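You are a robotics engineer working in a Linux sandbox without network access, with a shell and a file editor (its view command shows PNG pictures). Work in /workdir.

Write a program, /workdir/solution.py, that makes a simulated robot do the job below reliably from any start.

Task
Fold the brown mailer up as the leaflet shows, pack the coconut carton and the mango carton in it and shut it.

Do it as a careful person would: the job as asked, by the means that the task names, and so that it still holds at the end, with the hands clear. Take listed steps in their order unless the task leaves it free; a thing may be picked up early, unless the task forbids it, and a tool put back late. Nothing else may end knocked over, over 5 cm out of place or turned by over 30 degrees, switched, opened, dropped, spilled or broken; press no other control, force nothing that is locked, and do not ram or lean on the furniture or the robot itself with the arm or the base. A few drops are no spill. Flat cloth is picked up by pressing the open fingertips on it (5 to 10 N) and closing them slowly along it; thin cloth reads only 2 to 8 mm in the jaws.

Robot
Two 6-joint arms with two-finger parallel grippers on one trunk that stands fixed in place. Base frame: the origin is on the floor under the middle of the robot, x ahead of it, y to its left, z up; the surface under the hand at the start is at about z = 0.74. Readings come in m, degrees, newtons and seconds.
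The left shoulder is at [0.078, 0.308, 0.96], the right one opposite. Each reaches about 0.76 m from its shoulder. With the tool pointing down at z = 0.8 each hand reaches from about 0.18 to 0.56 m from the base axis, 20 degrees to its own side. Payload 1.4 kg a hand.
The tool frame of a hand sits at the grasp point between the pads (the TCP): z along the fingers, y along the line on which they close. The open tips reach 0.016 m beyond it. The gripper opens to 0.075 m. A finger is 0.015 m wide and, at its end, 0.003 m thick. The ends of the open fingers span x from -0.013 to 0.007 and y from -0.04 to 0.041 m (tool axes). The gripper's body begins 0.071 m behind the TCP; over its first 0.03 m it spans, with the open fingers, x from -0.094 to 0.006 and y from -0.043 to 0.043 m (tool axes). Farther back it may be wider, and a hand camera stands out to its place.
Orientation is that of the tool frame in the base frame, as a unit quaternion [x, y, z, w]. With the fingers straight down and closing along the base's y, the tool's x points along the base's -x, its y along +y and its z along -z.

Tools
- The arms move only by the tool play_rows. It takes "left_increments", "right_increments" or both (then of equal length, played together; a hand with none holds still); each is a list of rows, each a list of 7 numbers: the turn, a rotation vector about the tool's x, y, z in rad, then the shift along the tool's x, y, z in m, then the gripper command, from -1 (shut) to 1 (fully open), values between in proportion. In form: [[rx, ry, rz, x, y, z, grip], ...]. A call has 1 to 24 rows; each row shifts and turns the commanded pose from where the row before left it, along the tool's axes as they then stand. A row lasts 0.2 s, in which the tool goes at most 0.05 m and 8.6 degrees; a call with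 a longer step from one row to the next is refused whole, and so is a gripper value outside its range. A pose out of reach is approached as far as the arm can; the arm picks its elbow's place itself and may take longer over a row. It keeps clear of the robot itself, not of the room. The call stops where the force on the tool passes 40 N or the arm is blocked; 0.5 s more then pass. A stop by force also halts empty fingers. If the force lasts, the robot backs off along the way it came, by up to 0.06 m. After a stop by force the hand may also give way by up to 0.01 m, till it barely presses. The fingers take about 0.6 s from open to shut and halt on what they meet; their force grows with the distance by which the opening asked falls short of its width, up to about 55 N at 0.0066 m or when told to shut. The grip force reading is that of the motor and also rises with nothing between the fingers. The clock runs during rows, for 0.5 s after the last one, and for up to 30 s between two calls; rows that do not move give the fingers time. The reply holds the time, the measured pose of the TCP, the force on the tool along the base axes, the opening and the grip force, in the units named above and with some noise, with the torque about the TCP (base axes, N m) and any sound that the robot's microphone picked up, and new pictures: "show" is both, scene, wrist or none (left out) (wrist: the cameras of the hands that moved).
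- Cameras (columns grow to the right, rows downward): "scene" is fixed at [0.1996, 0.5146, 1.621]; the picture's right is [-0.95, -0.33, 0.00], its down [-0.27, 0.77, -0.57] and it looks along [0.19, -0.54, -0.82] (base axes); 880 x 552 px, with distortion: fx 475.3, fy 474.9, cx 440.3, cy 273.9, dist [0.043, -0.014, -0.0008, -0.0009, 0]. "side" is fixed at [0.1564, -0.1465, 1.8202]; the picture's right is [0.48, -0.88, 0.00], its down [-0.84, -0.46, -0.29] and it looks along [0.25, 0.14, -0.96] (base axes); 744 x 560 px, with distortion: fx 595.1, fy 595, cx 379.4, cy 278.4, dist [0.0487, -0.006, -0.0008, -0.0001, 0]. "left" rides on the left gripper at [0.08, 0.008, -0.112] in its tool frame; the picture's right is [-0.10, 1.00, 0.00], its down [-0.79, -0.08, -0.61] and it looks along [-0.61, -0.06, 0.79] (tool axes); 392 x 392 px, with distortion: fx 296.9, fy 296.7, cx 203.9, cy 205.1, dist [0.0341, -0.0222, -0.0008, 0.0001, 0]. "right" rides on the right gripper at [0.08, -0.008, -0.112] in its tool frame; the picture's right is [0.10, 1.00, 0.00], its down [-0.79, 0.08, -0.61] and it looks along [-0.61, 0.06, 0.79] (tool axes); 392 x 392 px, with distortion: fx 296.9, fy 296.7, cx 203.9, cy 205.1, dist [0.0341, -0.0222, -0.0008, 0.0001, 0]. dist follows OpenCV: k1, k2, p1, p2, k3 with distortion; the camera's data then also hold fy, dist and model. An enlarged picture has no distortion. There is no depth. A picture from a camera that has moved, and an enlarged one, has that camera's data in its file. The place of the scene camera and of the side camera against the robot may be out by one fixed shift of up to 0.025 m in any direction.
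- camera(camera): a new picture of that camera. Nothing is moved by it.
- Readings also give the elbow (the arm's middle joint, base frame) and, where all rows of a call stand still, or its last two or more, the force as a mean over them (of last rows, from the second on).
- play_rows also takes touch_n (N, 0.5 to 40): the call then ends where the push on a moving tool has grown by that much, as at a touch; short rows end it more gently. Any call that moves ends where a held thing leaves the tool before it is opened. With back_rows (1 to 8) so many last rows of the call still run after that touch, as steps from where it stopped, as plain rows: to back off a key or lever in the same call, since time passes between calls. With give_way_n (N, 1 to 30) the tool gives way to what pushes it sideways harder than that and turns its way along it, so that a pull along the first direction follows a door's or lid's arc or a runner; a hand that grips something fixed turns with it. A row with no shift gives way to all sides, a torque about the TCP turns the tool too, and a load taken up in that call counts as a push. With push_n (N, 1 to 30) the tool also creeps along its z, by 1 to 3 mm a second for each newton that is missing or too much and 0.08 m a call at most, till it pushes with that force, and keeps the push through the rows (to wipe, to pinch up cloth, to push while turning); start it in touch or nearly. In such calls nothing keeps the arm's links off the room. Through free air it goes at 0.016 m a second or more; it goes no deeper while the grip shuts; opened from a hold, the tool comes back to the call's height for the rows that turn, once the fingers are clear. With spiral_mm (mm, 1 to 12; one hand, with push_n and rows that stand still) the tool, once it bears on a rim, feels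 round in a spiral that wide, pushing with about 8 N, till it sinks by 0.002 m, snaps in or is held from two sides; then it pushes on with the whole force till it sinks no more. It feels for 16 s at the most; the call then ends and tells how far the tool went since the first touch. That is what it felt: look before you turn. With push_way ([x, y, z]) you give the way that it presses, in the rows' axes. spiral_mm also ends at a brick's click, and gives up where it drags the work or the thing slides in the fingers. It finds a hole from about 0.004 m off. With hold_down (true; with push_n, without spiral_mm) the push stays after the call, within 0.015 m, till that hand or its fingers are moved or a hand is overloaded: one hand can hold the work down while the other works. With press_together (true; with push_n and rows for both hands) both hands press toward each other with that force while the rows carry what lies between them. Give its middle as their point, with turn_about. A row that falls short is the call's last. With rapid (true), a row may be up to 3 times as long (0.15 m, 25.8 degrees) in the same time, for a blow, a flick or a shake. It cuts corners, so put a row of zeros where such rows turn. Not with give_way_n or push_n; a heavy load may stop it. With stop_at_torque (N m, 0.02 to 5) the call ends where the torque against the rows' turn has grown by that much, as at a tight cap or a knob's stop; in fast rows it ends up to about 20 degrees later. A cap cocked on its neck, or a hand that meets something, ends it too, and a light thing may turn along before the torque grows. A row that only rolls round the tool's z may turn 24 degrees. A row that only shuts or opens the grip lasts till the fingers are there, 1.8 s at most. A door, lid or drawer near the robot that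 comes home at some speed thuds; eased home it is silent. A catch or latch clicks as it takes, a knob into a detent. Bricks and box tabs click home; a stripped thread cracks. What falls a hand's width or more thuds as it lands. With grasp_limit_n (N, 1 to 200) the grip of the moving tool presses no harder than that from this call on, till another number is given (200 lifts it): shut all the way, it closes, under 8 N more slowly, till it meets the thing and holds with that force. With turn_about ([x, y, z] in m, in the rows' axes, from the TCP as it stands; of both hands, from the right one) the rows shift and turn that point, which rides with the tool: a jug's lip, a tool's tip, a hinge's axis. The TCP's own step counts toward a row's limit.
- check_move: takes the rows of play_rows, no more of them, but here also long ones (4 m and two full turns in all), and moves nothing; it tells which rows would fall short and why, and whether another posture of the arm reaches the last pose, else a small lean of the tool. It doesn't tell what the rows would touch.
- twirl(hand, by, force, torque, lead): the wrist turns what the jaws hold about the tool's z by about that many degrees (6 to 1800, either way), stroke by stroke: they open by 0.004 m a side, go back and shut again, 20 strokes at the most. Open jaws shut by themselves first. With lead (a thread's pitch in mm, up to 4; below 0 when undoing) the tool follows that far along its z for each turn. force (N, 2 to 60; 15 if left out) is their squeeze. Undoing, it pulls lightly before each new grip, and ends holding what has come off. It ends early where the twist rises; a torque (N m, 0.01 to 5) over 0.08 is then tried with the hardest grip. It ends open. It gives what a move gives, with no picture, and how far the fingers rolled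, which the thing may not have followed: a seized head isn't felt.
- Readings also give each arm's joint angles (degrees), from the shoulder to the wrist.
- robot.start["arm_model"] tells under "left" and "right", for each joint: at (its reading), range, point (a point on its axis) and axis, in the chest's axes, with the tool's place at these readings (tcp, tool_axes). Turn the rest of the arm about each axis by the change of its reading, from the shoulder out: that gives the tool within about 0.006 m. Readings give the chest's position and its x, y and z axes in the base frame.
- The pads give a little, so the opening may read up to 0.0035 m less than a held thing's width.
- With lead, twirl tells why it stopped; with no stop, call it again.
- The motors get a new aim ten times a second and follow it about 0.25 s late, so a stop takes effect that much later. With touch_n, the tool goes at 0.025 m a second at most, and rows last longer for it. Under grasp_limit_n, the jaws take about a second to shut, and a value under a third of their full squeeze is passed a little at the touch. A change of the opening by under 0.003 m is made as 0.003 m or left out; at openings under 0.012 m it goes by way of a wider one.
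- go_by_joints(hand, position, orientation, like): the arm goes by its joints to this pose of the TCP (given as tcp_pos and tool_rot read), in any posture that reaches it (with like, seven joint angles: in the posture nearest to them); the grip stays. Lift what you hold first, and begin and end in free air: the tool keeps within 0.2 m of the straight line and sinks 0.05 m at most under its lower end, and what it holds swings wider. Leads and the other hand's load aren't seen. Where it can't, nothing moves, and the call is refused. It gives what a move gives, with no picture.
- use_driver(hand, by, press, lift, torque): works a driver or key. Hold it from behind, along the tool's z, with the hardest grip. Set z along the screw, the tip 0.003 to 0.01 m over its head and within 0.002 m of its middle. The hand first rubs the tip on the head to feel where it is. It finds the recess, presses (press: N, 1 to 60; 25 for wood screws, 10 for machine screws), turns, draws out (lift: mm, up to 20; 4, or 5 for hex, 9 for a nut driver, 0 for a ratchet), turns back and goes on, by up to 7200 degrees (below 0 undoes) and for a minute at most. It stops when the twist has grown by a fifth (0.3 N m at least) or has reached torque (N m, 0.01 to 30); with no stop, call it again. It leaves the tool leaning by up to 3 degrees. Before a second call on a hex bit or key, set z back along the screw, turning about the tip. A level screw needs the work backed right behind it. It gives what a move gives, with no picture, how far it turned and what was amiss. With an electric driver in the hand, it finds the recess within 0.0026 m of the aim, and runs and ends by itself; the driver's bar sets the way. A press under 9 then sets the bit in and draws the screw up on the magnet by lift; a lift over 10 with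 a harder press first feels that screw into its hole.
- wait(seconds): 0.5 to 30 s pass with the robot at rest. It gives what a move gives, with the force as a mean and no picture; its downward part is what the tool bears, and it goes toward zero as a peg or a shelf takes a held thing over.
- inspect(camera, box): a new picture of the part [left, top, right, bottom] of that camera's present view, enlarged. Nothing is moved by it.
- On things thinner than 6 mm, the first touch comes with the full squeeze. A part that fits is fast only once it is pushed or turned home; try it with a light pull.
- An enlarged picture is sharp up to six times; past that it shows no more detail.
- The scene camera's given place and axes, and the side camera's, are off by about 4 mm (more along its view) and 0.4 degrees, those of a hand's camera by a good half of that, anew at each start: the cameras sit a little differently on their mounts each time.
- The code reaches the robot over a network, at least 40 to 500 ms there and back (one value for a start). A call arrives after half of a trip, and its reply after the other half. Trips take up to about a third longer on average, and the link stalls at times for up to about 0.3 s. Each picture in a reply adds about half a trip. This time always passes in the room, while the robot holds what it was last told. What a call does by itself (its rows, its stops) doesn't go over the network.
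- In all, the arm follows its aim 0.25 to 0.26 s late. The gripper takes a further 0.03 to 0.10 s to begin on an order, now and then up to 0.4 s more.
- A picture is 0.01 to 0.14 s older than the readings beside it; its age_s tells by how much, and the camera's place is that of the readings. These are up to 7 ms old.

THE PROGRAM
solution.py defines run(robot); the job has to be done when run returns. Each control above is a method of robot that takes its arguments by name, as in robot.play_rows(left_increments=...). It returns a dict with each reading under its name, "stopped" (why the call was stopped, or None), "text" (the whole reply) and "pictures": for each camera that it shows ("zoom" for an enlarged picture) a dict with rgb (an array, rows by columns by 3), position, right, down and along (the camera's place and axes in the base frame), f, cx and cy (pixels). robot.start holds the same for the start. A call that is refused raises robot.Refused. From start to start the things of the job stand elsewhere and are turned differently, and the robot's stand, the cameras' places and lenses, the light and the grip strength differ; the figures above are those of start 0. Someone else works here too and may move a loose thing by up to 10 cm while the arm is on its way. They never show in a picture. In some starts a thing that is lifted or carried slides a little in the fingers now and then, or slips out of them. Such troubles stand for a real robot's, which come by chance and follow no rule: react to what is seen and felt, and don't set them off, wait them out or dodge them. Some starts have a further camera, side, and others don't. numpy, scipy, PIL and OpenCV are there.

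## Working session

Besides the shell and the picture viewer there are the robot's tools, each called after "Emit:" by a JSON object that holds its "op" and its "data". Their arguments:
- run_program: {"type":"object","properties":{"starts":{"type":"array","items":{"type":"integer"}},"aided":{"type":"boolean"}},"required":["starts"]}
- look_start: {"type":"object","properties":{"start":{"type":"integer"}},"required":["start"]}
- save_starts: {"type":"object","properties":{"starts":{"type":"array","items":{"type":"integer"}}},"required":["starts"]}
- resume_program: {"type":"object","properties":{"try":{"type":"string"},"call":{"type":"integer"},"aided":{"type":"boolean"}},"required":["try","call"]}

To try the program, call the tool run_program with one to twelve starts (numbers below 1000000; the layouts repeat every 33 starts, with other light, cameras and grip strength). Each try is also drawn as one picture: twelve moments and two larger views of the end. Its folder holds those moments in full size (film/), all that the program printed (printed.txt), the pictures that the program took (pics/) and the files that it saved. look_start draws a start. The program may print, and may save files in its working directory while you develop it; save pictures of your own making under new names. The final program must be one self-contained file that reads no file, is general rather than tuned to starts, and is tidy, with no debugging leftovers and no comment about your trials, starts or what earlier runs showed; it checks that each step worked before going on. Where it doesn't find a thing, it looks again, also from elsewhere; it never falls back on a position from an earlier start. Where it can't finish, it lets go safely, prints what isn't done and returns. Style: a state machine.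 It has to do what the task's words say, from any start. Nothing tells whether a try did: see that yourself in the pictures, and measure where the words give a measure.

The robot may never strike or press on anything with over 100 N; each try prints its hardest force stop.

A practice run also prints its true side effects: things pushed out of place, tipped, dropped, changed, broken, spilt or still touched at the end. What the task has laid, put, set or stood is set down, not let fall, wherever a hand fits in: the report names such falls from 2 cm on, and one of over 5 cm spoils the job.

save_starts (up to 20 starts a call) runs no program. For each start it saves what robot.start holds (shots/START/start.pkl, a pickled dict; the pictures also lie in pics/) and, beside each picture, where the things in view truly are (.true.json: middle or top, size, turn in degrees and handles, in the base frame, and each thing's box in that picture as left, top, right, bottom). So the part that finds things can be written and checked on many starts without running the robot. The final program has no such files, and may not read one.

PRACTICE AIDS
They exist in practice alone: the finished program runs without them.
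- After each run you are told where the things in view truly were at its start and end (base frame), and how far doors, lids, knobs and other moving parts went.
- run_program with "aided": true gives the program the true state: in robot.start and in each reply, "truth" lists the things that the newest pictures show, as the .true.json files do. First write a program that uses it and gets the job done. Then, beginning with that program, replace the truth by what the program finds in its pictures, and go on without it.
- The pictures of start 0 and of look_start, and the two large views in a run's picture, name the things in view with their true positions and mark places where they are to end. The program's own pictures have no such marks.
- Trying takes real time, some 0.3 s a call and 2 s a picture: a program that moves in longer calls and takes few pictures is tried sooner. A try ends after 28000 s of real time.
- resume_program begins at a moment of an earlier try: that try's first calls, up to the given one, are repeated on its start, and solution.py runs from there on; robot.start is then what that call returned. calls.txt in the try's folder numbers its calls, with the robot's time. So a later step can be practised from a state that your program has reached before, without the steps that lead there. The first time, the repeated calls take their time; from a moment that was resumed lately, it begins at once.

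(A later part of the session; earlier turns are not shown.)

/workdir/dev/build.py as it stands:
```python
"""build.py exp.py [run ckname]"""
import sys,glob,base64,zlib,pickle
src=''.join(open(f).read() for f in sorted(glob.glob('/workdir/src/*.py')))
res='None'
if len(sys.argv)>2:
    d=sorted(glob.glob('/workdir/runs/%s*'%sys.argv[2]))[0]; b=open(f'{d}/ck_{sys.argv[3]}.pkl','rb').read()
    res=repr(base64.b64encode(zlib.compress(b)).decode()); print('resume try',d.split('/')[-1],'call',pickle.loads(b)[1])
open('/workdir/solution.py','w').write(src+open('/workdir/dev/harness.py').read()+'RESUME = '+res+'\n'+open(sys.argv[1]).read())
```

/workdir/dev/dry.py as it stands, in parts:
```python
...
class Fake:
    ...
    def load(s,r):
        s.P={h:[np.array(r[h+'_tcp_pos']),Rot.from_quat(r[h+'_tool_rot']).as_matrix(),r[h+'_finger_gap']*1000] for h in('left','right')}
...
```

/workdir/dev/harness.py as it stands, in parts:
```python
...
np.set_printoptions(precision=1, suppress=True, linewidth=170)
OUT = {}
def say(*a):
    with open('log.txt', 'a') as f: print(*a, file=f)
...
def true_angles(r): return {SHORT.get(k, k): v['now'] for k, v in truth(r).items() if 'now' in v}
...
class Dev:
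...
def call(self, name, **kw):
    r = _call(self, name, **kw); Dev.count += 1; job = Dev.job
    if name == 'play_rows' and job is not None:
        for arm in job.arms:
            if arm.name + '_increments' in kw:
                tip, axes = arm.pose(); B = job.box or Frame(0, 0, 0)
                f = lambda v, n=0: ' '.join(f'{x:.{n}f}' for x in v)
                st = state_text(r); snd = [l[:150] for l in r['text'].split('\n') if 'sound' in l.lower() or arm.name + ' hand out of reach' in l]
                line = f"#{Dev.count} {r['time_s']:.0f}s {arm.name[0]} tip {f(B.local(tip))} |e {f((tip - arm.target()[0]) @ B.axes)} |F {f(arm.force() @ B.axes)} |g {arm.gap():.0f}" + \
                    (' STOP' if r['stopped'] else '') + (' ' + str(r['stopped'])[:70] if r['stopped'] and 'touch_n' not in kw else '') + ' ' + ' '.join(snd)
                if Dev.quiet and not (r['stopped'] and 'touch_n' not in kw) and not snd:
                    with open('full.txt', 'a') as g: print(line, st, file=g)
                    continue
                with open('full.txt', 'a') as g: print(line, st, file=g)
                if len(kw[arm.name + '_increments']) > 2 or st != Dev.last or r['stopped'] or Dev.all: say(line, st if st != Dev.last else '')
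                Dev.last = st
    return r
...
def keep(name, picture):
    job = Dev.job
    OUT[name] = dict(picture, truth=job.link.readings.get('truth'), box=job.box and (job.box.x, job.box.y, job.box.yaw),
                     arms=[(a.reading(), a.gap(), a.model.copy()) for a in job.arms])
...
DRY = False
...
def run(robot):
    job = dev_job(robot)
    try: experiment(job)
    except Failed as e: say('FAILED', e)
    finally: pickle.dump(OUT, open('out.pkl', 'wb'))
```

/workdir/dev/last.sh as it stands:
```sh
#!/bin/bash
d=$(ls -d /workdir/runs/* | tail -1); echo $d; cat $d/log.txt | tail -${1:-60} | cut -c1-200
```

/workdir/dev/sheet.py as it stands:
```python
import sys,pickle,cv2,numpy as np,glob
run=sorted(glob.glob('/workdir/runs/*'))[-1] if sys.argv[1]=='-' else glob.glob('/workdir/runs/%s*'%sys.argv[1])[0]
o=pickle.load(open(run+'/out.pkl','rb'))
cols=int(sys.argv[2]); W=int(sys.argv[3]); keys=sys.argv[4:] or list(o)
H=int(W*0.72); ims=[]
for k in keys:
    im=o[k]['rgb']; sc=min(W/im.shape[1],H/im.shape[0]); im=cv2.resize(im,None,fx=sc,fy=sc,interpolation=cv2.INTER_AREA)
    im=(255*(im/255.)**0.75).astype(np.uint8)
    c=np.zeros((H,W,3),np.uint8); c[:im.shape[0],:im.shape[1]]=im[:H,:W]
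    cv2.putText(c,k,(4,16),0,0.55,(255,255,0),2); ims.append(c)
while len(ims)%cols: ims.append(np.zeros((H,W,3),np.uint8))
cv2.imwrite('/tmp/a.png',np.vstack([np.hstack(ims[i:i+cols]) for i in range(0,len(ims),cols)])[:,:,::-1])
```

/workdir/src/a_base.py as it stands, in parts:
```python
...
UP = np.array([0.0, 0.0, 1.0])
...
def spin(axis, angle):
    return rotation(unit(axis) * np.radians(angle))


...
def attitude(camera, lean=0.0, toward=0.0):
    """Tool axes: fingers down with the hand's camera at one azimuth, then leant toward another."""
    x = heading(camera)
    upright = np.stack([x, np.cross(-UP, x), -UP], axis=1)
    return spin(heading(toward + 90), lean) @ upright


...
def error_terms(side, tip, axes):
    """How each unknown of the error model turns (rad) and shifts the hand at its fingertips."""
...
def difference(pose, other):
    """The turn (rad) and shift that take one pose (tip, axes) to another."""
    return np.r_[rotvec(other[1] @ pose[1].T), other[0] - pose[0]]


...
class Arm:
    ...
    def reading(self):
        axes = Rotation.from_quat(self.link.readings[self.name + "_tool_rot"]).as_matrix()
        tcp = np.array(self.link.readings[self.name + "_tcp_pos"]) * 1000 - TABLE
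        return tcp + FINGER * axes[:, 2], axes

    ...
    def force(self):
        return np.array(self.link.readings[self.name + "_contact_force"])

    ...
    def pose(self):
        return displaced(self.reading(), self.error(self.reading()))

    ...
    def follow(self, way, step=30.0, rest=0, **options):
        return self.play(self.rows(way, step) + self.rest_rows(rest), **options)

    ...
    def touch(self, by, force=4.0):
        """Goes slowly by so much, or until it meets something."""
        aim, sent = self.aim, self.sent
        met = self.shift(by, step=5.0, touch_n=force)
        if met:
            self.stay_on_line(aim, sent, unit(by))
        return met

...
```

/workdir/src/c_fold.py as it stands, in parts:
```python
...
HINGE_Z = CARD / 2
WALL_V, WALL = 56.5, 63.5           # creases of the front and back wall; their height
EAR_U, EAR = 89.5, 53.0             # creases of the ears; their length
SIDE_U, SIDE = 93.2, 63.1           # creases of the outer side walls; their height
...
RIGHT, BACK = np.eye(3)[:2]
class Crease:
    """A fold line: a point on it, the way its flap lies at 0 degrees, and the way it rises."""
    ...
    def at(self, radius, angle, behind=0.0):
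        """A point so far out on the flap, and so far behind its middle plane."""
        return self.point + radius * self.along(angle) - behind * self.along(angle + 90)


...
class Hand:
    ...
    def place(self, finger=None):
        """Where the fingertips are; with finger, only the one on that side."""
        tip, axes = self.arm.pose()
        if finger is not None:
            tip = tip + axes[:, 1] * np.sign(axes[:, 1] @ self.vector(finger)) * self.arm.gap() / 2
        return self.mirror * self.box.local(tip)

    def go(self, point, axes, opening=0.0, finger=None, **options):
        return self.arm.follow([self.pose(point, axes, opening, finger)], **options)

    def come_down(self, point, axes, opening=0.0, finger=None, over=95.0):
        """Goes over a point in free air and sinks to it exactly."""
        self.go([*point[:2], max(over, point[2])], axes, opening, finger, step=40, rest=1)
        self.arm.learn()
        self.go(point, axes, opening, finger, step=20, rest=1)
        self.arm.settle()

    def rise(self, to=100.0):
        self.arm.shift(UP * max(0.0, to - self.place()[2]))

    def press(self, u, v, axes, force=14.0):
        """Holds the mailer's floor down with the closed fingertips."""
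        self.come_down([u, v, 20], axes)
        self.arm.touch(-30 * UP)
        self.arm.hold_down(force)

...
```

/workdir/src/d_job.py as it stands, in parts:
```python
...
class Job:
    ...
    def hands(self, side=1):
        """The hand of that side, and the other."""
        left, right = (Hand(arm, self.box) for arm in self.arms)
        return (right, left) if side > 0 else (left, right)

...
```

Emit:
{"op": "resume_program", "data": {"try": "017_start32", "call": 73, "aided": true}}

```text
start 32: the program ran to its end; ended at 245 s after 57 calls; force stops 0; side effects: mailer is still touched; picture: runs/019_start32/film.png
truly, at the start (base frame, m): brown mailer middle [0.347, -0.007, 0.741], turned -97.0 degrees; coconut carton middle [0.411, 0.362, 0.75], turned -127.0 degrees; brown mailer inside top [0.351, -0.007, 0.743], turned -97.0 degrees; mango carton middle [0.432, -0.413, 0.75], turned 156.0 degrees; brown mailer left inner wall middle [0.369, 0.186, 0.741], turned to 0.0 degrees (shut 90.0, open 0.0); brown mailer left wall top middle [0.365, 0.152, 0.741], turned to 0.0 degrees (shut 90.0, open 0.0); brown mailer right inner wall middle [0.325, -0.2, 0.741], turned to 0.0 degrees (shut 90.0, open 0.0); brown mailer right wall top middle [0.329, -0.166, 0.741], turned to 0.0 degrees (shut 90.0, open 0.0); brown mailer left outer wall middle [0.361, 0.117, 0.741], turned to -0.0 degrees (shut 90.0, open 0.0); brown mailer right outer wall middle [0.333, -0.131, 0.741], turned to -0.0 degrees (shut 90.0, open 0.0); brown mailer right back ear middle [0.42, -0.131, 0.741], turned to 0.0 degrees (shut 90.0, open 0.0); brown mailer left front ear middle [0.274, 0.117, 0.741], turned to -0.0 degrees (shut 90.0, open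 0.0); brown mailer left back ear middle [0.446, 0.097, 0.741], turned to 0.0 degrees (shut 90.0, open 0.0); brown mailer right front ear middle [0.248, -0.111, 0.741], turned to -0.0 degrees (shut 90.0, open 0.0); brown mailer right lid wing middle [0.509, -0.131, 0.741], turned to 0.0 degrees (shut 90.0, open 0.0); brown mailer back wall middle [0.435, -0.017, 0.741], turned to -0.0 degrees (shut 90.0, open 0.0)
truly, at the end (base frame, m): brown mailer middle [0.378, -0.002, 0.741], turned -93.0 degrees; coconut carton middle [0.411, 0.362, 0.75], turned -127.0 degrees; brown mailer inside top [0.382, -0.002, 0.743], turned -93.0 degrees; mango carton middle [0.432, -0.413, 0.75], turned 156.0 degrees; brown mailer back wall middle [0.466, -0.006, 0.741], turned to 0.0 degrees (shut 90.0, open 0.0); brown mailer left back ear middle [0.47, 0.108, 0.742], turned to 0.0 degrees (shut 90.0, open 0.0); brown mailer left outer wall middle [0.384, 0.123, 0.742], turned to 0.0 degrees (shut 90.0, open 0.0); brown mailer left wall top middle [0.386, 0.157, 0.742], turned to -0.1 degrees (shut 90.0, open 0.0); brown mailer front wall middle [0.29, 0.002, 0.742], turned to -0.0 degrees (shut 90.0, open 0.0); brown mailer right front ear middle [0.286, -0.113, 0.742], turned to 0.0 degrees (shut 90.0, open 0.0); brown mailer left front ear middle [0.297, 0.117, 0.742], turned to 0.0 degrees (shut 90.0, open 0.0); brown mailer right outer wall middle [0.372, -0.127, 0.742], turned to 0.0 degrees (shut 90.0, open 0.0); brown mailer lid middle [0.552, -0.01, 0.741], turned to 0.0 degrees (shut 90.0, open 0.0); brown mailer left inner wall middle [0.387, 0.192, 0.742], turned to 0.1 degrees (shut 90.0, open 0.0); brown mailer left lid wing middle [0.558, 0.095, 0.742], turned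 to 0.0 degrees (shut 90.0, open 0.0); brown mailer right wall top middle [0.371, -0.162, 0.742], turned to -0.0 degrees (shut 90.0, open 0.0)
truly, parts that move: brown mailer left inner wall turns from 90 (shut) to 0 (open) degrees: 0 at the start, 0 to 0.1 on the way, 0.1 at the end; brown mailer left wall top turns from 90 (shut) to 0 (open) degrees: 0 at the start, -0.1 to 0 on the way, -0.1 at the end; brown mailer right inner wall turns from 90 (shut) to 0 (open) degrees: 0 at the start, 0 to 0.1 on the way, 0 at the end; brown mailer right wall top turns from 90 (shut) to 0 (open) degrees: 0 at the start, -0.1 to 0 on the way, -0 at the end; brown mailer left outer wall turns from 90 (shut) to 0 (open) degrees: -0 at the start, -0 to -0 on the way, 0 at the end; brown mailer right outer wall turns from 90 (shut) to 0 (open) degrees: -0 at the start, -0 to -0 on the way, 0 at the end; brown mailer right back ear turns from 90 (shut) to 0 (open) degrees: 0 at the start, 0 to 0 on the way, 0 at the end; brown mailer left front ear turns from 90 (shut) to 0 (open) degrees: -0 at the start, -0 to -0 on the way, 0 at the end
```

```bash
cd /workdir; dev/last.sh 70
```

```text
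/workdir/runs/019_start32
#74 136s l tip -371 -170 197 |e -0 -3 -3 |F -0 -1 0 |g 75  [369 -1 2 -104/0] 
369.0 -1.0 -104.46568536620251
#78 142s l tip -192 -3 110 |e 2 -3 0 |F 0 -3 -0 |g 0  
#79 144s l tip -196 2 18 |e -2 2 -2 |F 0 -0 1 |g 0  
#82 148s l tip -194 1 5 |e 0 1 20 |F 1 0 3 |g 0 STOP  
#83 150s r tip 191 -1 92 |e -3 -1 -18 |F 1 -2 1 |g 0  [368 -1 2 -104/0] 
#84 152s r tip 190 4 18 |e -4 4 -2 |F -0 1 1 |g 0  
#87 157s r tip 195 1 3 |e 1 1 18 |F -1 2 3 |g 0 STOP  
#88 161s l tip -192 -27 4 |e -1 13 -1 |F 1 -0 6 |g 0  [375 -2 2 -96/0] 
#88 161s r tip 187 53 2 |e 2 -4 -1 |F -2 2 12 |g 0  
#89 163s l tip -191 -36 107 |e 0 4 2 |F 1 1 -1 |g 0  
#89 163s r tip 184 60 101 |e -0 3 -2 |F -0 1 -1 |g 0  
375.0 -2.0 -96.35648284001543
#91 166s l tip -195 2 21 |e -1 2 1 |F -0 -0 1 |g 0  
#93 169s l tip -194 -3 5 |e 0 -3 20 |F -1 -2 1 |g 0 STOP  
#95 172s r tip 193 2 22 |e -1 2 2 |F -0 0 1 |g 0  
#97 175s r tip 193 0 3 |e -1 0 18 |F -0 -0 3 |g 0 STOP  
#98 180s l tip -195 -12 4 |e -0 7 -1 |F 0 2 6 |g 0  [377 -2 2 -94/0] 
#98 180s r tip 192 14 3 |e 1 -10 -0 |F -0 1 12 |g 0  
#99 181s l tip -196 -18 105 |e -1 1 0 |F 0 1 -1 |g 0  
#99 181s r tip 188 27 102 |e -2 3 -1 |F -0 1 -2 |g 0  
377.0 -2.0 -93.83367653708808
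#101 184s l tip -194 2 23 |e -0 2 3 |F -0 -0 2 |g 0  
#103 187s l tip -195 -3 5 |e -1 -3 20 |F 1 2 4 |g 0 STOP  
#105 190s r tip 190 -1 23 |e -4 -1 3 |F -0 1 0 |g 0  
#107 193s r tip 195 -0 3 |e 1 -0 18 |F -0 -1 2 |g 0 STOP  
#108 198s l tip -196 -8 4 |e -0 4 -1 |F 0 -0 7 |g 0  [378 -2 2 -93/0] 
#108 198s r tip 194 7 3 |e 3 -7 -0 |F -1 1 9 |g 0  
#109 200s l tip -193 -9 105 |e 2 3 -0 |F 0 0 -1 |g 0  
#109 200s r tip 194 19 98 |e 2 5 -5 |F -1 -0 -0 |g 0  
== ck canon call 113
#114 209s l tip -45 30 91 |e 5 -5 -4 |F -2 -3 -1 |g 0  
#115 211s l tip -53 33 19 |e -3 -2 -1 |F 0 -1 1 |g 0  
#119 217s l tip -50 35 5 |e 0 -0 15 |F -1 -3 -0 |g 0 STOP  [378 -2 1 -93/0] 
#120 219s l tip -49 35 2 |e 2 0 -3 |F 0 3 18 |g 0  
#121 223s r tip 46 -98 100 |e 1 13 1 |F 1 -1 1 |g 35  
#122 225s r tip 45 -106 23 |e -0 4 2 |F 1 -0 1 |g 35  
#124 228s r tip 47 -112 7 |e 2 -2 14 |F 2 -2 11 |g 35 STOP  
#125 230s r tip 50 -108 3 |e 5 -21 -3 |F 4 -9 22 |g 36  
#126 234s r tip 45 -51 47 |e -0 -3 -1 |F 1 -2 1 |g 35  
#127 240s r tip 45 -8 33 |e 0 -3 1 |F 1 -1 0 |g 35  
#128 243s r tip 49 -57 48 |e 4 -3 -4 |F -2 1 -2 |g 41  
snap front [378 -2 1 -93/0] 
== ck front call 130
```

```bash
cd /workdir; python - <<'EOF'
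s=open('dev/harness.py').read()
s=s.replace("                tip, axes = arm.pose(); B =","                DATA.append((arm.side, arm.sent, arm.reading(), arm.force(), np.array(r[arm.name + '_torque']), bool(r['stopped']), Dev.count))\n                tip, axes = arm.pose(); B =").replace("OUT = {}","OUT = {}; DATA = []")
s=s.replace("finally: pickle.dump(OUT, open('out.pkl', 'wb'))","finally: pickle.dump(OUT, open('out.pkl', 'wb')); pickle.dump(DATA, open('data.pkl', 'wb'))")
open('dev/harness.py','w').write(s)
EOF
cat > /tmp/e.py <<'EOF'
def trial(job, hand, crease, length, base, lean, opening, over, key, slope):
    Dev.quiet = True
    axes = spin(np.cross(UP, crease.out), lean) @ base
    edge = crease.at(length + (6 if opening else 9), 0)
    hand.come_down(edge + 16 * UP, axes, opening, crease.out, over=40)
    hand.arm.touch(-28 * UP, 2.5)
    f0 = hand.arm.force()[2]; p0 = hand.place(crease.out)
    start = np.r_[edge[:2], p0[2]]
    a = start - 6 * crease.out
    b = a - over * crease.out + over * np.tan(np.radians(slope)) * UP
    hand.arm.follow([hand.pose(p, axes, opening, crease.out) for p in (a, b)], step=5)
    f1 = hand.arm.force() @ job.box.axes; p1 = hand.place(crease.out)
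    hand.go(b + 11 * UP, axes, opening, crease.out, step=3)
    f2 = hand.arm.force() @ job.box.axes; p2 = hand.place(crease.out)
    an = true_angles(job.link.readings)
    r = lambda p: (p - crease.point) @ crease.out - length - (0 if opening else 3)
    say(f'{key} lean {lean} gap {opening} over {over}: touch F {f0:.0f} r {r(p0):.1f} z {p0[2]:.1f} | push r {r(p1):.1f} z {p1[2]:.1f} F {f1.round()} | lift r {r(p2):.1f} z {p2[2]:.1f} F {f2.round()}', {k: round(v) for k, v in an.items() if abs(v) > 1})
    hand.go(start + 6 * UP + 4 * crease.out, axes, opening, crease.out, step=5)
    hand.rise(35)
def experiment(job):
    hand, holder = job.hands(1); Dev.quiet = True
    holder.press(50, 35, attitude(270))
    front = Crease([45, -WALL_V, HINGE_Z], -BACK, UP); ear = Crease([EAR_U, 85, HINGE_Z], RIGHT, UP); side = Crease([SIDE_U, 0, HINGE_Z], RIGHT, UP)
    for lean, gap, over, slope in ((0, 0, 18, 0), (6, 0, 18, 6), (12, 0, 18, 12), (13, 34, 18, 13)):
        trial(job, hand, front, 63.8, attitude(0, 24, 0), lean, gap, over, 'front', slope)
    hand.rise(80)
    for lean, gap, over, slope in ((0, 0, 18, 0), (6, 0, 18, 6), (12, 0, 18, 12), (13, 34, 18, 13)):
        trial(job, hand, ear, 53, attitude(270), lean, gap, over, 'ear', slope)
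    for lean, gap, over, slope in ((0, 0, 18, 0), (6, 0, 18, 6), (13, 34, 18, 13)):
        trial(job, hand, side, 131.6, attitude(270), lean, gap, over, 'side', slope)
EOF
python dev/build.py /tmp/e.py 019 canon
```

```text
resume try 019_start32 call 113
```

Emit:
{"op": "resume_program", "data": {"try": "019_start32", "call": 113, "aided": true}}

```text
start 32: the program ran to its end; ended at 387 s after 111 calls; force stops 0; side effects: mailer is still touched; picture: runs/020_start32/film.png
truly, at the start (base frame, m): brown mailer middle [0.347, -0.007, 0.741], turned -97.0 degrees; coconut carton middle [0.411, 0.362, 0.75], turned -127.0 degrees; brown mailer inside top [0.351, -0.007, 0.743], turned -97.0 degrees; mango carton middle [0.432, -0.413, 0.75], turned 156.0 degrees; brown mailer left inner wall middle [0.369, 0.186, 0.741], turned to 0.0 degrees (shut 90.0, open 0.0); brown mailer left wall top middle [0.365, 0.152, 0.741], turned to 0.0 degrees (shut 90.0, open 0.0); brown mailer right inner wall middle [0.325, -0.2, 0.741], turned to 0.0 degrees (shut 90.0, open 0.0); brown mailer right wall top middle [0.329, -0.166, 0.741], turned to 0.0 degrees (shut 90.0, open 0.0); brown mailer left outer wall middle [0.361, 0.117, 0.741], turned to -0.0 degrees (shut 90.0, open 0.0); brown mailer right outer wall middle [0.333, -0.131, 0.741], turned to -0.0 degrees (shut 90.0, open 0.0); brown mailer right back ear middle [0.42, -0.131, 0.741], turned to 0.0 degrees (shut 90.0, open 0.0); brown mailer left front ear middle [0.274, 0.117, 0.741], turned to -0.0 degrees (shut 90.0, open 0.0); brown mailer left back ear middle [0.446, 0.097, 0.741], turned to 0.0 degrees (shut 90.0, open 0.0); brown mailer right front ear middle [0.248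, -0.111, 0.741], turned to -0.0 degrees (shut 90.0, open 0.0); brown mailer right lid wing middle [0.509, -0.131, 0.741], turned to 0.0 degrees (shut 90.0, open 0.0); brown mailer back wall middle [0.435, -0.017, 0.741], turned to -0.0 degrees (shut 90.0, open 0.0)
truly, at the end (base frame, m): brown mailer middle [0.378, -0.002, 0.741], turned -93.0 degrees; coconut carton middle [0.411, 0.362, 0.75], turned -127.0 degrees; brown mailer inside top [0.382, -0.002, 0.743], turned -93.0 degrees; mango carton middle [0.432, -0.413, 0.75], turned 156.0 degrees; brown mailer right inner wall middle [0.369, -0.196, 0.743], turned to 1.1 degrees (shut 90.0, open 0.0); brown mailer right wall top middle [0.371, -0.162, 0.742], turned to 1.0 degrees (shut 90.0, open 0.0); brown mailer back wall middle [0.466, -0.006, 0.741], turned to 0.0 degrees (shut 90.0, open 0.0); brown mailer left outer wall middle [0.384, 0.123, 0.742], turned to 0.0 degrees (shut 90.0, open 0.0); brown mailer left back ear middle [0.47, 0.109, 0.742], turned to 0.0 degrees (shut 90.0, open 0.0); brown mailer right outer wall middle [0.372, -0.127, 0.742], turned to 0.3 degrees (shut 90.0, open 0.0); brown mailer left wall top middle [0.385, 0.158, 0.742], turned to -0.1 degrees (shut 90.0, open 0.0); brown mailer front wall middle [0.29, 0.002, 0.742], turned to 0.8 degrees (shut 90.0, open 0.0); brown mailer left front ear middle [0.297, 0.117, 0.742], turned to 0.0 degrees (shut 90.0, open 0.0); brown mailer right front ear middle [0.286, -0.113, 0.742], turned to 0.0 degrees (shut 90.0, open 0.0); brown mailer right back ear middle [0.459, -0.121, 0.742], turned to 0.0 degrees (shut 90.0, open 0.0); brown mailer left inner wall middle [0.387, 0.192, 0.742], turned to 0.1 degrees (shut 90.0, open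 0.0)
truly, parts that move: brown mailer left inner wall turns from 90 (shut) to 0 (open) degrees: 0 at the start, 0 to 0.1 on the way, 0.1 at the end; brown mailer left wall top turns from 90 (shut) to 0 (open) degrees: 0 at the start, -0.1 to 0 on the way, -0.1 at the end; brown mailer right inner wall turns from 90 (shut) to 0 (open) degrees: 0 at the start, 0 to 3.1 on the way, 1.1 at the end; brown mailer right wall top turns from 90 (shut) to 0 (open) degrees: 0 at the start, -0.1 to 3.5 on the way, 1 at the end; brown mailer left outer wall turns from 90 (shut) to 0 (open) degrees: -0 at the start, -0 to -0 on the way, 0 at the end; brown mailer right outer wall turns from 90 (shut) to 0 (open) degrees: -0 at the start, -0 to 4 on the way, 0.3 at the end; brown mailer right back ear turns from 90 (shut) to 0 (open) degrees: 0 at the start, 0 to 11.1 on the way, 0 at the end; brown mailer left front ear turns from 90 (shut) to 0 (open) degrees: -0 at the start, -0 to -0 on the way, 0 at the end
```

```bash
cd /workdir; dev/last.sh 70
```

```text
/workdir/runs/020_start32
front lean 0 gap 0 over 18: touch F -0 r 8.2 z 2.8 | push r -6.6 z 3.5 F [ 0. -3.  2.] | lift r -14.8 z 14.6 F [-0. -0. -2.] {'front': 1}
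front lean 6 gap 0 over 18: touch F 5 r 7.1 z 2.7 | push r -7.1 z 4.4 F [ 2. -4. -1.] | lift r -15.3 z 15.7 F [ 0. -0. -1.] {}
front lean 12 gap 0 over 18: touch F 10 r 5.7 z 2.5 | push r -7.4 z 3.6 F [ 1. -5.  1.] | lift r -15.9 z 16.2 F [-1.  0. -2.] {}
front lean 13 gap 34 over 18: touch F 11 r 8.1 z 2.5 | push r -6.1 z 4.1 F [ 0. -4.  0.] | lift r -12.9 z 16.8 F [-2.  0. -2.] {}
ear lean 0 gap 0 over 18: touch F 4 r 5.8 z 0.6 | push r -2.9 z 2.0 F [ 6. -2.  2.] | lift r -3.8 z 11.3 F [ 4.  4. -0.] {'beR': 9}
ear lean 6 gap 0 over 18: touch F 2 r 6.1 z 0.7 | push r -3.1 z 3.4 F [ 5. -3.  1.] | lift r -15.2 z 12.7 F [ 0. -0. -1.] {}
ear lean 12 gap 0 over 18: touch F 1 r 5.6 z 1.0 | push r -15.4 z 6.0 F [ 1. -3.  1.] | lift r -14.7 z 14.6 F [-0. -0. -1.] {}
ear lean 13 gap 34 over 18: touch F 1 r 5.2 z 1.5 | push r -2.1 z 4.2 F [ 6. -3.  0.] | lift r -2.6 z 13.1 F [ 4.  0. -2.] {'beR': 11}
side lean 0 gap 0 over 18: touch F 1 r 6.0 z 0.4 | push r -2.2 z 1.9 F [ 5. -0.  2.] | lift r -12.9 z 12.3 F [ 0.  1. -2.] {'inR': 1, 'topR': 1}
side lean 6 gap 0 over 18: touch F 1 r 6.0 z 0.4 | push r -2.2 z 2.1 F [ 6. -1.  1.] | lift r -3.1 z 12.1 F [ 4.  0. -1.] {'inR': 3, 'topR': 3, 'outR': 3}
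side lean 13 gap 34 over 18: touch F 4 r 5.3 z 1.0 | push r -2.4 z 4.6 F [ 5.  0. -1.] | lift r -3.2 z 15.5 F [ 4.  0. -2.] {'inR': 3, 'topR': 4, 'outR': 4}
```

```bash
cd /workdir; python - <<'EOF'
s=open('/tmp/e.py').read()
i=s.index("    for lean, gap, over, slope in ((0, 0, 18, 0)")
s=s[:i]+'''    V = ((3, 0, 18, -8), (8, 0, 18, -3), (8, 0, 24, -3), (9, 40, 18, -2), (13, 34, 18, 3), (9, 40, 24, -2))
    for lean, gap, over, slope in V:
        trial(job, hand, front, 63.8, attitude(0), lean, gap, over, 'front', slope)
    hand.rise(80)
    for lean, gap, over, slope in V:
        trial(job, hand, ear, 53, attitude(270), lean, gap, over, 'ear', slope)
    for lean, gap, over, slope in V:
        trial(job, hand, side, 131.6, attitude(270), lean, gap, over, 'side', slope)
'''
s=s.replace("Crease([45,","Crease([65,").replace("b + 11 * UP","np.r_[b[:2], start[2] + 11]")
open('/tmp/e.py','w').write(s)
EOF
python dev/build.py /tmp/e.py 019 canon
```

```text
resume try 019_start32 call 113
```

Emit:
{"op": "resume_program", "data": {"try": "019_start32", "call": 113, "aided": true}}

```text
start 32: the program ran to its end; ended at 472 s after 162 calls; force stops 0; side effects: mailer is still touched; picture: runs/021_start32/film.png
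truly, at the start (base frame, m): brown mailer middle [0.347, -0.007, 0.741], turned -97.0 degrees; coconut carton middle [0.411, 0.362, 0.75], turned -127.0 degrees; brown mailer inside top [0.351, -0.007, 0.743], turned -97.0 degrees; mango carton middle [0.432, -0.413, 0.75], turned 156.0 degrees; brown mailer left inner wall middle [0.369, 0.186, 0.741], turned to 0.0 degrees (shut 90.0, open 0.0); brown mailer left wall top middle [0.365, 0.152, 0.741], turned to 0.0 degrees (shut 90.0, open 0.0); brown mailer right inner wall middle [0.325, -0.2, 0.741], turned to 0.0 degrees (shut 90.0, open 0.0); brown mailer right wall top middle [0.329, -0.166, 0.741], turned to 0.0 degrees (shut 90.0, open 0.0); brown mailer left outer wall middle [0.361, 0.117, 0.741], turned to -0.0 degrees (shut 90.0, open 0.0); brown mailer right outer wall middle [0.333, -0.131, 0.741], turned to -0.0 degrees (shut 90.0, open 0.0); brown mailer right back ear middle [0.42, -0.131, 0.741], turned to 0.0 degrees (shut 90.0, open 0.0); brown mailer left front ear middle [0.274, 0.117, 0.741], turned to -0.0 degrees (shut 90.0, open 0.0); brown mailer left back ear middle [0.446, 0.097, 0.741], turned to 0.0 degrees (shut 90.0, open 0.0); brown mailer right front ear middle [0.248, -0.111, 0.741], turned to -0.0 degrees (shut 90.0, open 0.0); brown mailer right lid wing middle [0.509, -0.131, 0.741], turned to 0.0 degrees (shut 90.0, open 0.0); brown mailer back wall middle [0.435, -0.017, 0.741], turned to -0.0 degrees (shut 90.0, open 0.0)
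truly, at the end (base frame, m): brown mailer middle [0.382, -0.005, 0.741], turned -90.0 degrees; coconut carton middle [0.411, 0.362, 0.75], turned -127.0 degrees; brown mailer inside top [0.386, -0.005, 0.743], turned -90.0 degrees; mango carton middle [0.432, -0.413, 0.75], turned 156.0 degrees; brown mailer right inner wall middle [0.383, -0.199, 0.742], turned to 0.0 degrees (shut 90.0, open 0.0); brown mailer right wall top middle [0.383, -0.165, 0.742], turned to -0.0 degrees (shut 90.0, open 0.0); brown mailer back wall middle [0.47, -0.005, 0.741], turned to 0.0 degrees (shut 90.0, open 0.0); brown mailer left outer wall middle [0.382, 0.12, 0.742], turned to 0.0 degrees (shut 90.0, open 0.0); brown mailer left back ear middle [0.468, 0.11, 0.742], turned to 0.0 degrees (shut 90.0, open 0.0); brown mailer right outer wall middle [0.383, -0.13, 0.742], turned to 0.0 degrees (shut 90.0, open 0.0); brown mailer left wall top middle [0.381, 0.155, 0.742], turned to -0.1 degrees (shut 90.0, open 0.0); brown mailer right front ear middle [0.296, -0.12, 0.742], turned to 0.0 degrees (shut 90.0, open 0.0); brown mailer front wall middle [0.294, -0.006, 0.742], turned to 0.9 degrees (shut 90.0, open 0.0); brown mailer left front ear middle [0.295, 0.109, 0.742], turned to 0.0 degrees (shut 90.0, open 0.0); brown mailer left inner wall middle [0.381, 0.189, 0.741], turned to 0.1 degrees (shut 90.0, open 0.0); brown mailer lid middle [0.557, -0.004, 0.741], turned to -0.0 degrees (shut 90.0, open 0.0)
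truly, parts that move: brown mailer left inner wall turns from 90 (shut) to 0 (open) degrees: 0 at the start, 0 to 0.1 on the way, 0.1 at the end; brown mailer left wall top turns from 90 (shut) to 0 (open) degrees: 0 at the start, -0.1 to 0 on the way, -0.1 at the end; brown mailer right inner wall turns from 90 (shut) to 0 (open) degrees: 0 at the start, 0 to 0 on the way, 0 at the end; brown mailer right wall top turns from 90 (shut) to 0 (open) degrees: 0 at the start, 0 to 0 on the way, -0 at the end; brown mailer left outer wall turns from 90 (shut) to 0 (open) degrees: -0 at the start, -0 to -0 on the way, 0 at the end; brown mailer right outer wall turns from 90 (shut) to 0 (open) degrees: -0 at the start, -0 to -0 on the way, 0 at the end; brown mailer right back ear turns from 90 (shut) to 0 (open) degrees: 0 at the start, 0 to 0 on the way, 0 at the end; brown mailer left front ear turns from 90 (shut) to 0 (open) degrees: -0 at the start, -0 to -0 on the way, 0 at the end
```

```bash
cd /workdir; dev/last.sh 70; cat > /tmp/an.py <<'EOF'
import pickle,numpy as np,glob
exec(open('/workdir/src/a_base.py').read())
np.set_printoptions(precision=2,suppress=True,linewidth=170)
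D=pickle.load(open(sorted(glob.glob('/workdir/runs/*'))[-1]+'/data.pkl','rb'))
X=[];Y=[]
for side,sent,rd,F,T,st,n in D:
    if side<0 or st: continue
    J=error_terms(side,*rd)[:,:6]
    X.append(J.T@np.r_[T,F/1000]); Y.append(np.degrees(np.linalg.solve(J,difference(sent,rd))))
X=np.diff(X,axis=0);Y=np.diff(Y,axis=0)
for j in range(6):
    k=(X[:,j]@Y[:,j])/(X[:,j]@X[:,j]); print(j+1,'deg/Nm',round(k,2),'kp',round(57.3/k),'res',(Y[:,j]-k*X[:,j]).std().round(2),Y[:,j].std().round(2))
EOF
python /tmp/an.py
```

```text
/workdir/runs/021_start32
front lean 3 gap 0 over 18: touch F 4 r 7.3 z 0.1 | push r -5.4 z 0.7 F [ 0. -4.  4.] | lift r -12.0 z 12.0 F [-2.  0. -2.] {}
front lean 8 gap 0 over 18: touch F 3 r 5.6 z 0.5 | push r -6.3 z 0.1 F [ 1. -7.  5.] | lift r -15.8 z 11.6 F [-1. -1. -1.] {'front': 1}
front lean 8 gap 0 over 24: touch F 1 r 5.2 z 0.4 | push r -7.9 z -0.3 F [ 0. -7.  8.] | lift r -20.5 z 11.2 F [ 1. -0. -2.] {'front': 1}
front lean 9 gap 40 over 18: touch F 4 r 6.9 z 0.8 | push r -8.1 z 0.5 F [ 1. -3.  2.] | lift r -15.0 z 12.1 F [-1.  1. -0.] {}
front lean 13 gap 34 over 18: touch F 2 r 5.4 z 1.1 | push r -10.7 z 1.4 F [ 2. -4.  1.] | lift r -17.2 z 12.5 F [-2.  0. -2.] {}
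front lean 9 gap 40 over 24: touch F 5 r 6.5 z 0.7 | push r -11.2 z 0.2 F [ 1. -5.  2.] | lift r -20.8 z 12.3 F [-0. -0. -1.] {}
ear lean 3 gap 0 over 18: touch F 2 r 5.7 z 0.7 | push r -11.4 z 2.9 F [ 3. -1.  4.] | lift r -14.7 z 12.2 F [-1.  1. -2.] {}
ear lean 8 gap 0 over 18: touch F 3 r 4.7 z 0.9 | push r -3.7 z 2.5 F [ 6. -3.  2.] | lift r -13.9 z 12.8 F [-0.  1. -2.] {}
ear lean 8 gap 0 over 24: touch F -1 r 5.7 z 2.2 | push r -23.9 z 9.0 F [ 1. -4.  2.] | lift r -23.8 z 18.7 F [-0.  1. -1.] {}
ear lean 9 gap 40 over 18: touch F 0 r 4.9 z 1.2 | push r -13.5 z 3.5 F [ 2. -3.  3.] | lift r -14.4 z 12.6 F [ 0.  0. -2.] {}
ear lean 13 gap 34 over 18: touch F 0 r 4.2 z 1.4 | push r -16.9 z 4.2 F [ 1. -3.  1.] | lift r -17.6 z 13.4 F [-1.  3. -1.] {}
ear lean 9 gap 40 over 24: touch F -1 r 7.1 z 9.8 | push r -22.8 z 14.8 F [ 1. -4.  1.] | lift r -23.7 z 24.7 F [ 0.  0. -1.] {}
side lean 3 gap 0 over 18: touch F 3 r 4.3 z 3.1 | push r -18.1 z 3.3 F [ 2. -2.  1.] | lift r -18.2 z 16.4 F [-0.  0. -2.] {}
side lean 8 gap 0 over 18: touch F 3 r 4.3 z 3.2 | push r -20.6 z 4.1 F [ 0. -1.  0.] | lift r -19.7 z 16.5 F [-0. -0. -2.] {}
side lean 8 gap 0 over 24: touch F 3 r 5.2 z 3.2 | push r -24.9 z 4.5 F [ 1. -3.  1.] | lift r -23.9 z 17.0 F [ 0.  1. -1.] {}
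side lean 9 gap 40 over 18: touch F 1 r 5.1 z 3.6 | push r -17.8 z 4.3 F [ 1. -2.  0.] | lift r -16.9 z 16.1 F [-1. -0. -1.] {}
side lean 13 gap 34 over 18: touch F 1 r 5.6 z 3.8 | push r -14.7 z 5.5 F [ 1. -2.  1.] | lift r -16.0 z 15.6 F [ 1.  1. -2.] {}
side lean 9 gap 40 over 24: touch F 2 r 5.4 z 3.6 | push r -23.9 z 5.0 F [ 1. -2.  2.] | lift r -22.4 z 17.1 F [ 1.  0. -2.] {}
1 deg/Nm 0.16 kp 364 res 0.2 0.22
2 deg/Nm 0.11 kp 532 res 0.42 0.42
3 deg/Nm 0.06 kp 886 res 0.5 0.51
4 deg/Nm 0.04 kp 1403 res 1.03 1.03
5 deg/Nm 1.97 kp 29 res 0.54 0.74
6 deg/Nm 6.76 kp 8 res 0.53 0.87
```

```bash
cd /workdir; cat >> dev/harness.py <<'EOF'
def tipsnap(name, arm, half=36):
    if DRY: return
    r = Dev.job.link.call('inspect', camera=arm.name, box=[int(v) for v in (204 - half, 181 - half * 0.75, 204 + half, 181 + half * 0.75)])
    keep(name, r['pictures']['zoom'])
EOF
cat > /tmp/e.py <<'EOF'
def experiment(job):
    hand, holder = job.hands(1); Dev.quiet = True
    holder.press(50, 35, attitude(270), 22)
    crease = Crease([45, -WALL_V, HINGE_Z], -BACK, UP); length = 63.8
    for lean, opening in ((6, 0), (12, 30)):
        axes = spin(np.cross(UP, crease.out), lean) @ attitude(0)
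        edge = crease.at(length + (6 if opening else 9), 0); Dev.quiet = True
        hand.come_down(edge + 16 * UP, axes, opening, crease.out, over=40)
        hand.arm.touch(-28 * UP, 2.5); Dev.quiet = False; Dev.all = True
        tipsnap(f'touch{lean}', hand.arm, 60)
        start = np.r_[edge[:2], hand.place(crease.out)[2]]
        b = start - 26 * crease.out
        hand.go(b, axes, opening, crease.out, step=5); tipsnap(f'push{lean}', hand.arm, 60)
        for z in (3, 5, 7, 10):
            hand.go(b + z * UP, axes, opening, crease.out, step=2); tipsnap(f'z{z}_{lean}', hand.arm, 60)
        hand.go(start + 6 * UP + 4 * crease.out, axes, opening, crease.out, step=5)
        hand.rise(35)
EOF
python dev/build.py /tmp/e.py 019 canon
```

```text
resume try 019_start32 call 113
```

Emit:
{"op": "resume_program", "data": {"try": "019_start32", "call": 113, "aided": true}}

```text
start 32: the program ran to its end; ended at 261 s after 42 calls; force stops 0; side effects: mailer is still touched; picture: runs/022_start32/film.png
truly, at the start (base frame, m): brown mailer middle [0.347, -0.007, 0.741], turned -97.0 degrees; coconut carton middle [0.411, 0.362, 0.75], turned -127.0 degrees; brown mailer inside top [0.351, -0.007, 0.743], turned -97.0 degrees; mango carton middle [0.432, -0.413, 0.75], turned 156.0 degrees; brown mailer left inner wall middle [0.369, 0.186, 0.741], turned to 0.0 degrees (shut 90.0, open 0.0); brown mailer left wall top middle [0.365, 0.152, 0.741], turned to 0.0 degrees (shut 90.0, open 0.0); brown mailer right inner wall middle [0.325, -0.2, 0.741], turned to 0.0 degrees (shut 90.0, open 0.0); brown mailer right wall top middle [0.329, -0.166, 0.741], turned to 0.0 degrees (shut 90.0, open 0.0); brown mailer left outer wall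 middle [0.361, 0.117, 0.741], turned to -0.0 degrees (shut 90.0, open 0.0); brown mailer right outer wall middle [0.333, -0.131, 0.741], turned to -0.0 degrees (shut 90.0, open 0.0); brown mailer right back ear middle [0.42, -0.131, 0.741], turned to 0.0 degrees (shut 90.0, open 0.0); brown mailer left front ear middle [0.274, 0.117, 0.741], turned to -0.0 degrees (shut 90.0, open 0.0); brown mailer left back ear middle [0.446, 0.097, 0.741], turned to 0.0 degrees (shut 90.0, open 0.0); brown mailer right front ear middle [0.248, -0.111, 0.741], turned to -0.0 degrees (shut 90.0, open 0.0); brown mailer right lid wing middle [0.509, -0.131, 0.741], turned to 0.0 degrees (shut 90.0, open 0.0); brown mailer back wall middle [0.435, -0.017, 0.741], turned to -0.0 degrees (shut 90.0, open 0.0)
truly, at the end (base frame, m): brown mailer middle [0.379, -0.003, 0.741], turned -92.0 degrees; coconut carton middle [0.411, 0.362, 0.75], turned -127.0 degrees; brown mailer inside top [0.383, -0.003, 0.743], turned -92.0 degrees; mango carton middle [0.432, -0.413, 0.75], turned 156.0 degrees; brown mailer front wall middle [0.291, 0.0, 0.742], turned to 1.0 degrees (shut 90.0, open 0.0); brown mailer back wall middle [0.467, -0.006, 0.742], turned to 0.0 degrees (shut 90.0, open 0.0); brown mailer left outer wall middle [0.383, 0.122, 0.742], turned to 0.0 degrees (shut 90.0, open 0.0); brown mailer left back ear middle [0.47, 0.109, 0.742], turned to 0.0 degrees (shut 90.0, open 0.0); brown mailer right front ear middle [0.288, -0.115, 0.742], turned to 0.0 degrees (shut 90.0, open 0.0); brown mailer left wall top middle [0.385, 0.157, 0.742], turned to -0.1 degrees (shut 90.0, open 0.0); brown mailer left front ear middle [0.296, 0.115, 0.742], turned to 0.0 degrees (shut 90.0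, open 0.0); brown mailer left inner wall middle [0.386, 0.191, 0.742], turned to 0.1 degrees (shut 90.0, open 0.0); brown mailer lid middle [0.553, -0.009, 0.742], turned to -0.0 degrees (shut 90.0, open 0.0); brown mailer left lid wing middle [0.557, 0.096, 0.742], turned to 0.0 degrees (shut 90.0, open 0.0); brown mailer right outer wall middle [0.375, -0.128, 0.742], turned to 0.0 degrees (shut 90.0, open 0.0); brown mailer right wall top middle [0.373, -0.163, 0.742], turned to -0.0 degrees (shut 90.0, open 0.0)
truly, parts that move: brown mailer left inner wall turns from 90 (shut) to 0 (open) degrees: 0 at the start, 0 to 0.1 on the way, 0.1 at the end; brown mailer left wall top turns from 90 (shut) to 0 (open) degrees: 0 at the start, -0.1 to 0 on the way, -0.1 at the end; brown mailer right inner wall turns from 90 (shut) to 0 (open) degrees: 0 at the start, 0 to 0 on the way, 0 at the end; brown mailer right wall top turns from 90 (shut) to 0 (open) degrees: 0 at the start, 0 to 0 on the way, -0 at the end; brown mailer left outer wall turns from 90 (shut) to 0 (open) degrees: -0 at the start, -0 to -0 on the way, 0 at the end; brown mailer right outer wall turns from 90 (shut) to 0 (open) degrees: -0 at the start, -0 to -0 on the way, 0 at the end; brown mailer right back ear turns from 90 (shut) to 0 (open) degrees: 0 at the start, 0 to 0 on the way, 0 at the end; brown mailer left front ear turns from 90 (shut) to 0 (open) degrees: -0 at the start, -0 to -0 on the way, 0 at the end
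```

```bash
cd /workdir; dev/last.sh 70; python dev/sheet.py - 4 330
```

```text
/workdir/runs/022_start32
#125 228s r tip 50 -117 1 |e 5 -14 1 |F 2 -5 2 |g 0  [378 -2 1 -93/0] 
#127 230s r tip 49 -110 5 |e 4 -6 1 |F -0 1 -2 |g 0  
#129 232s r tip 47 -107 7 |e 2 -4 2 |F -1 0 -1 |g 0  
#131 234s r tip 46 -107 8 |e 1 -4 1 |F 0 1 -2 |g 0  
#133 235s r tip 46 -107 11 |e 1 -4 0 |F -1 1 -1 |g 0  
#135 238s r tip 47 -136 5 |e 2 -3 -1 |F -2 1 -2 |g 0  
#136 239s r tip 45 -134 34 |e 0 -1 -2 |F -0 0 -1 |g 0  
#144 250s r tip 45 -100 2 |e -0 -14 -2 |F 0 -7 9 |g 30  
#146 252s r tip 45 -99 4 |e -0 -13 -3 |F -1 -4 -1 |g 30  [378 -3 1 -92/0] 
#148 254s r tip 45 -98 5 |e 0 -13 -4 |F -2 -3 -3 |g 30  [379 -3 1 -92/0] 
#150 255s r tip 45 -98 8 |e 0 -13 -3 |F -2 -3 -2 |g 30  [379 -3 1 -92/0] front=3
#152 257s r tip 46 -98 10 |e 1 -12 -4 |F -2 -6 -3 |g 30  [379 -3 1 -92/0] front=5
#154 260s r tip 41 -114 9 |e -4 1 -1 |F -2 1 -2 |g 30  [379 -3 1 -92/0] 
#155 261s r tip 41 -111 34 |e -4 5 -2 |F 0 0 -1 |g 30  
```

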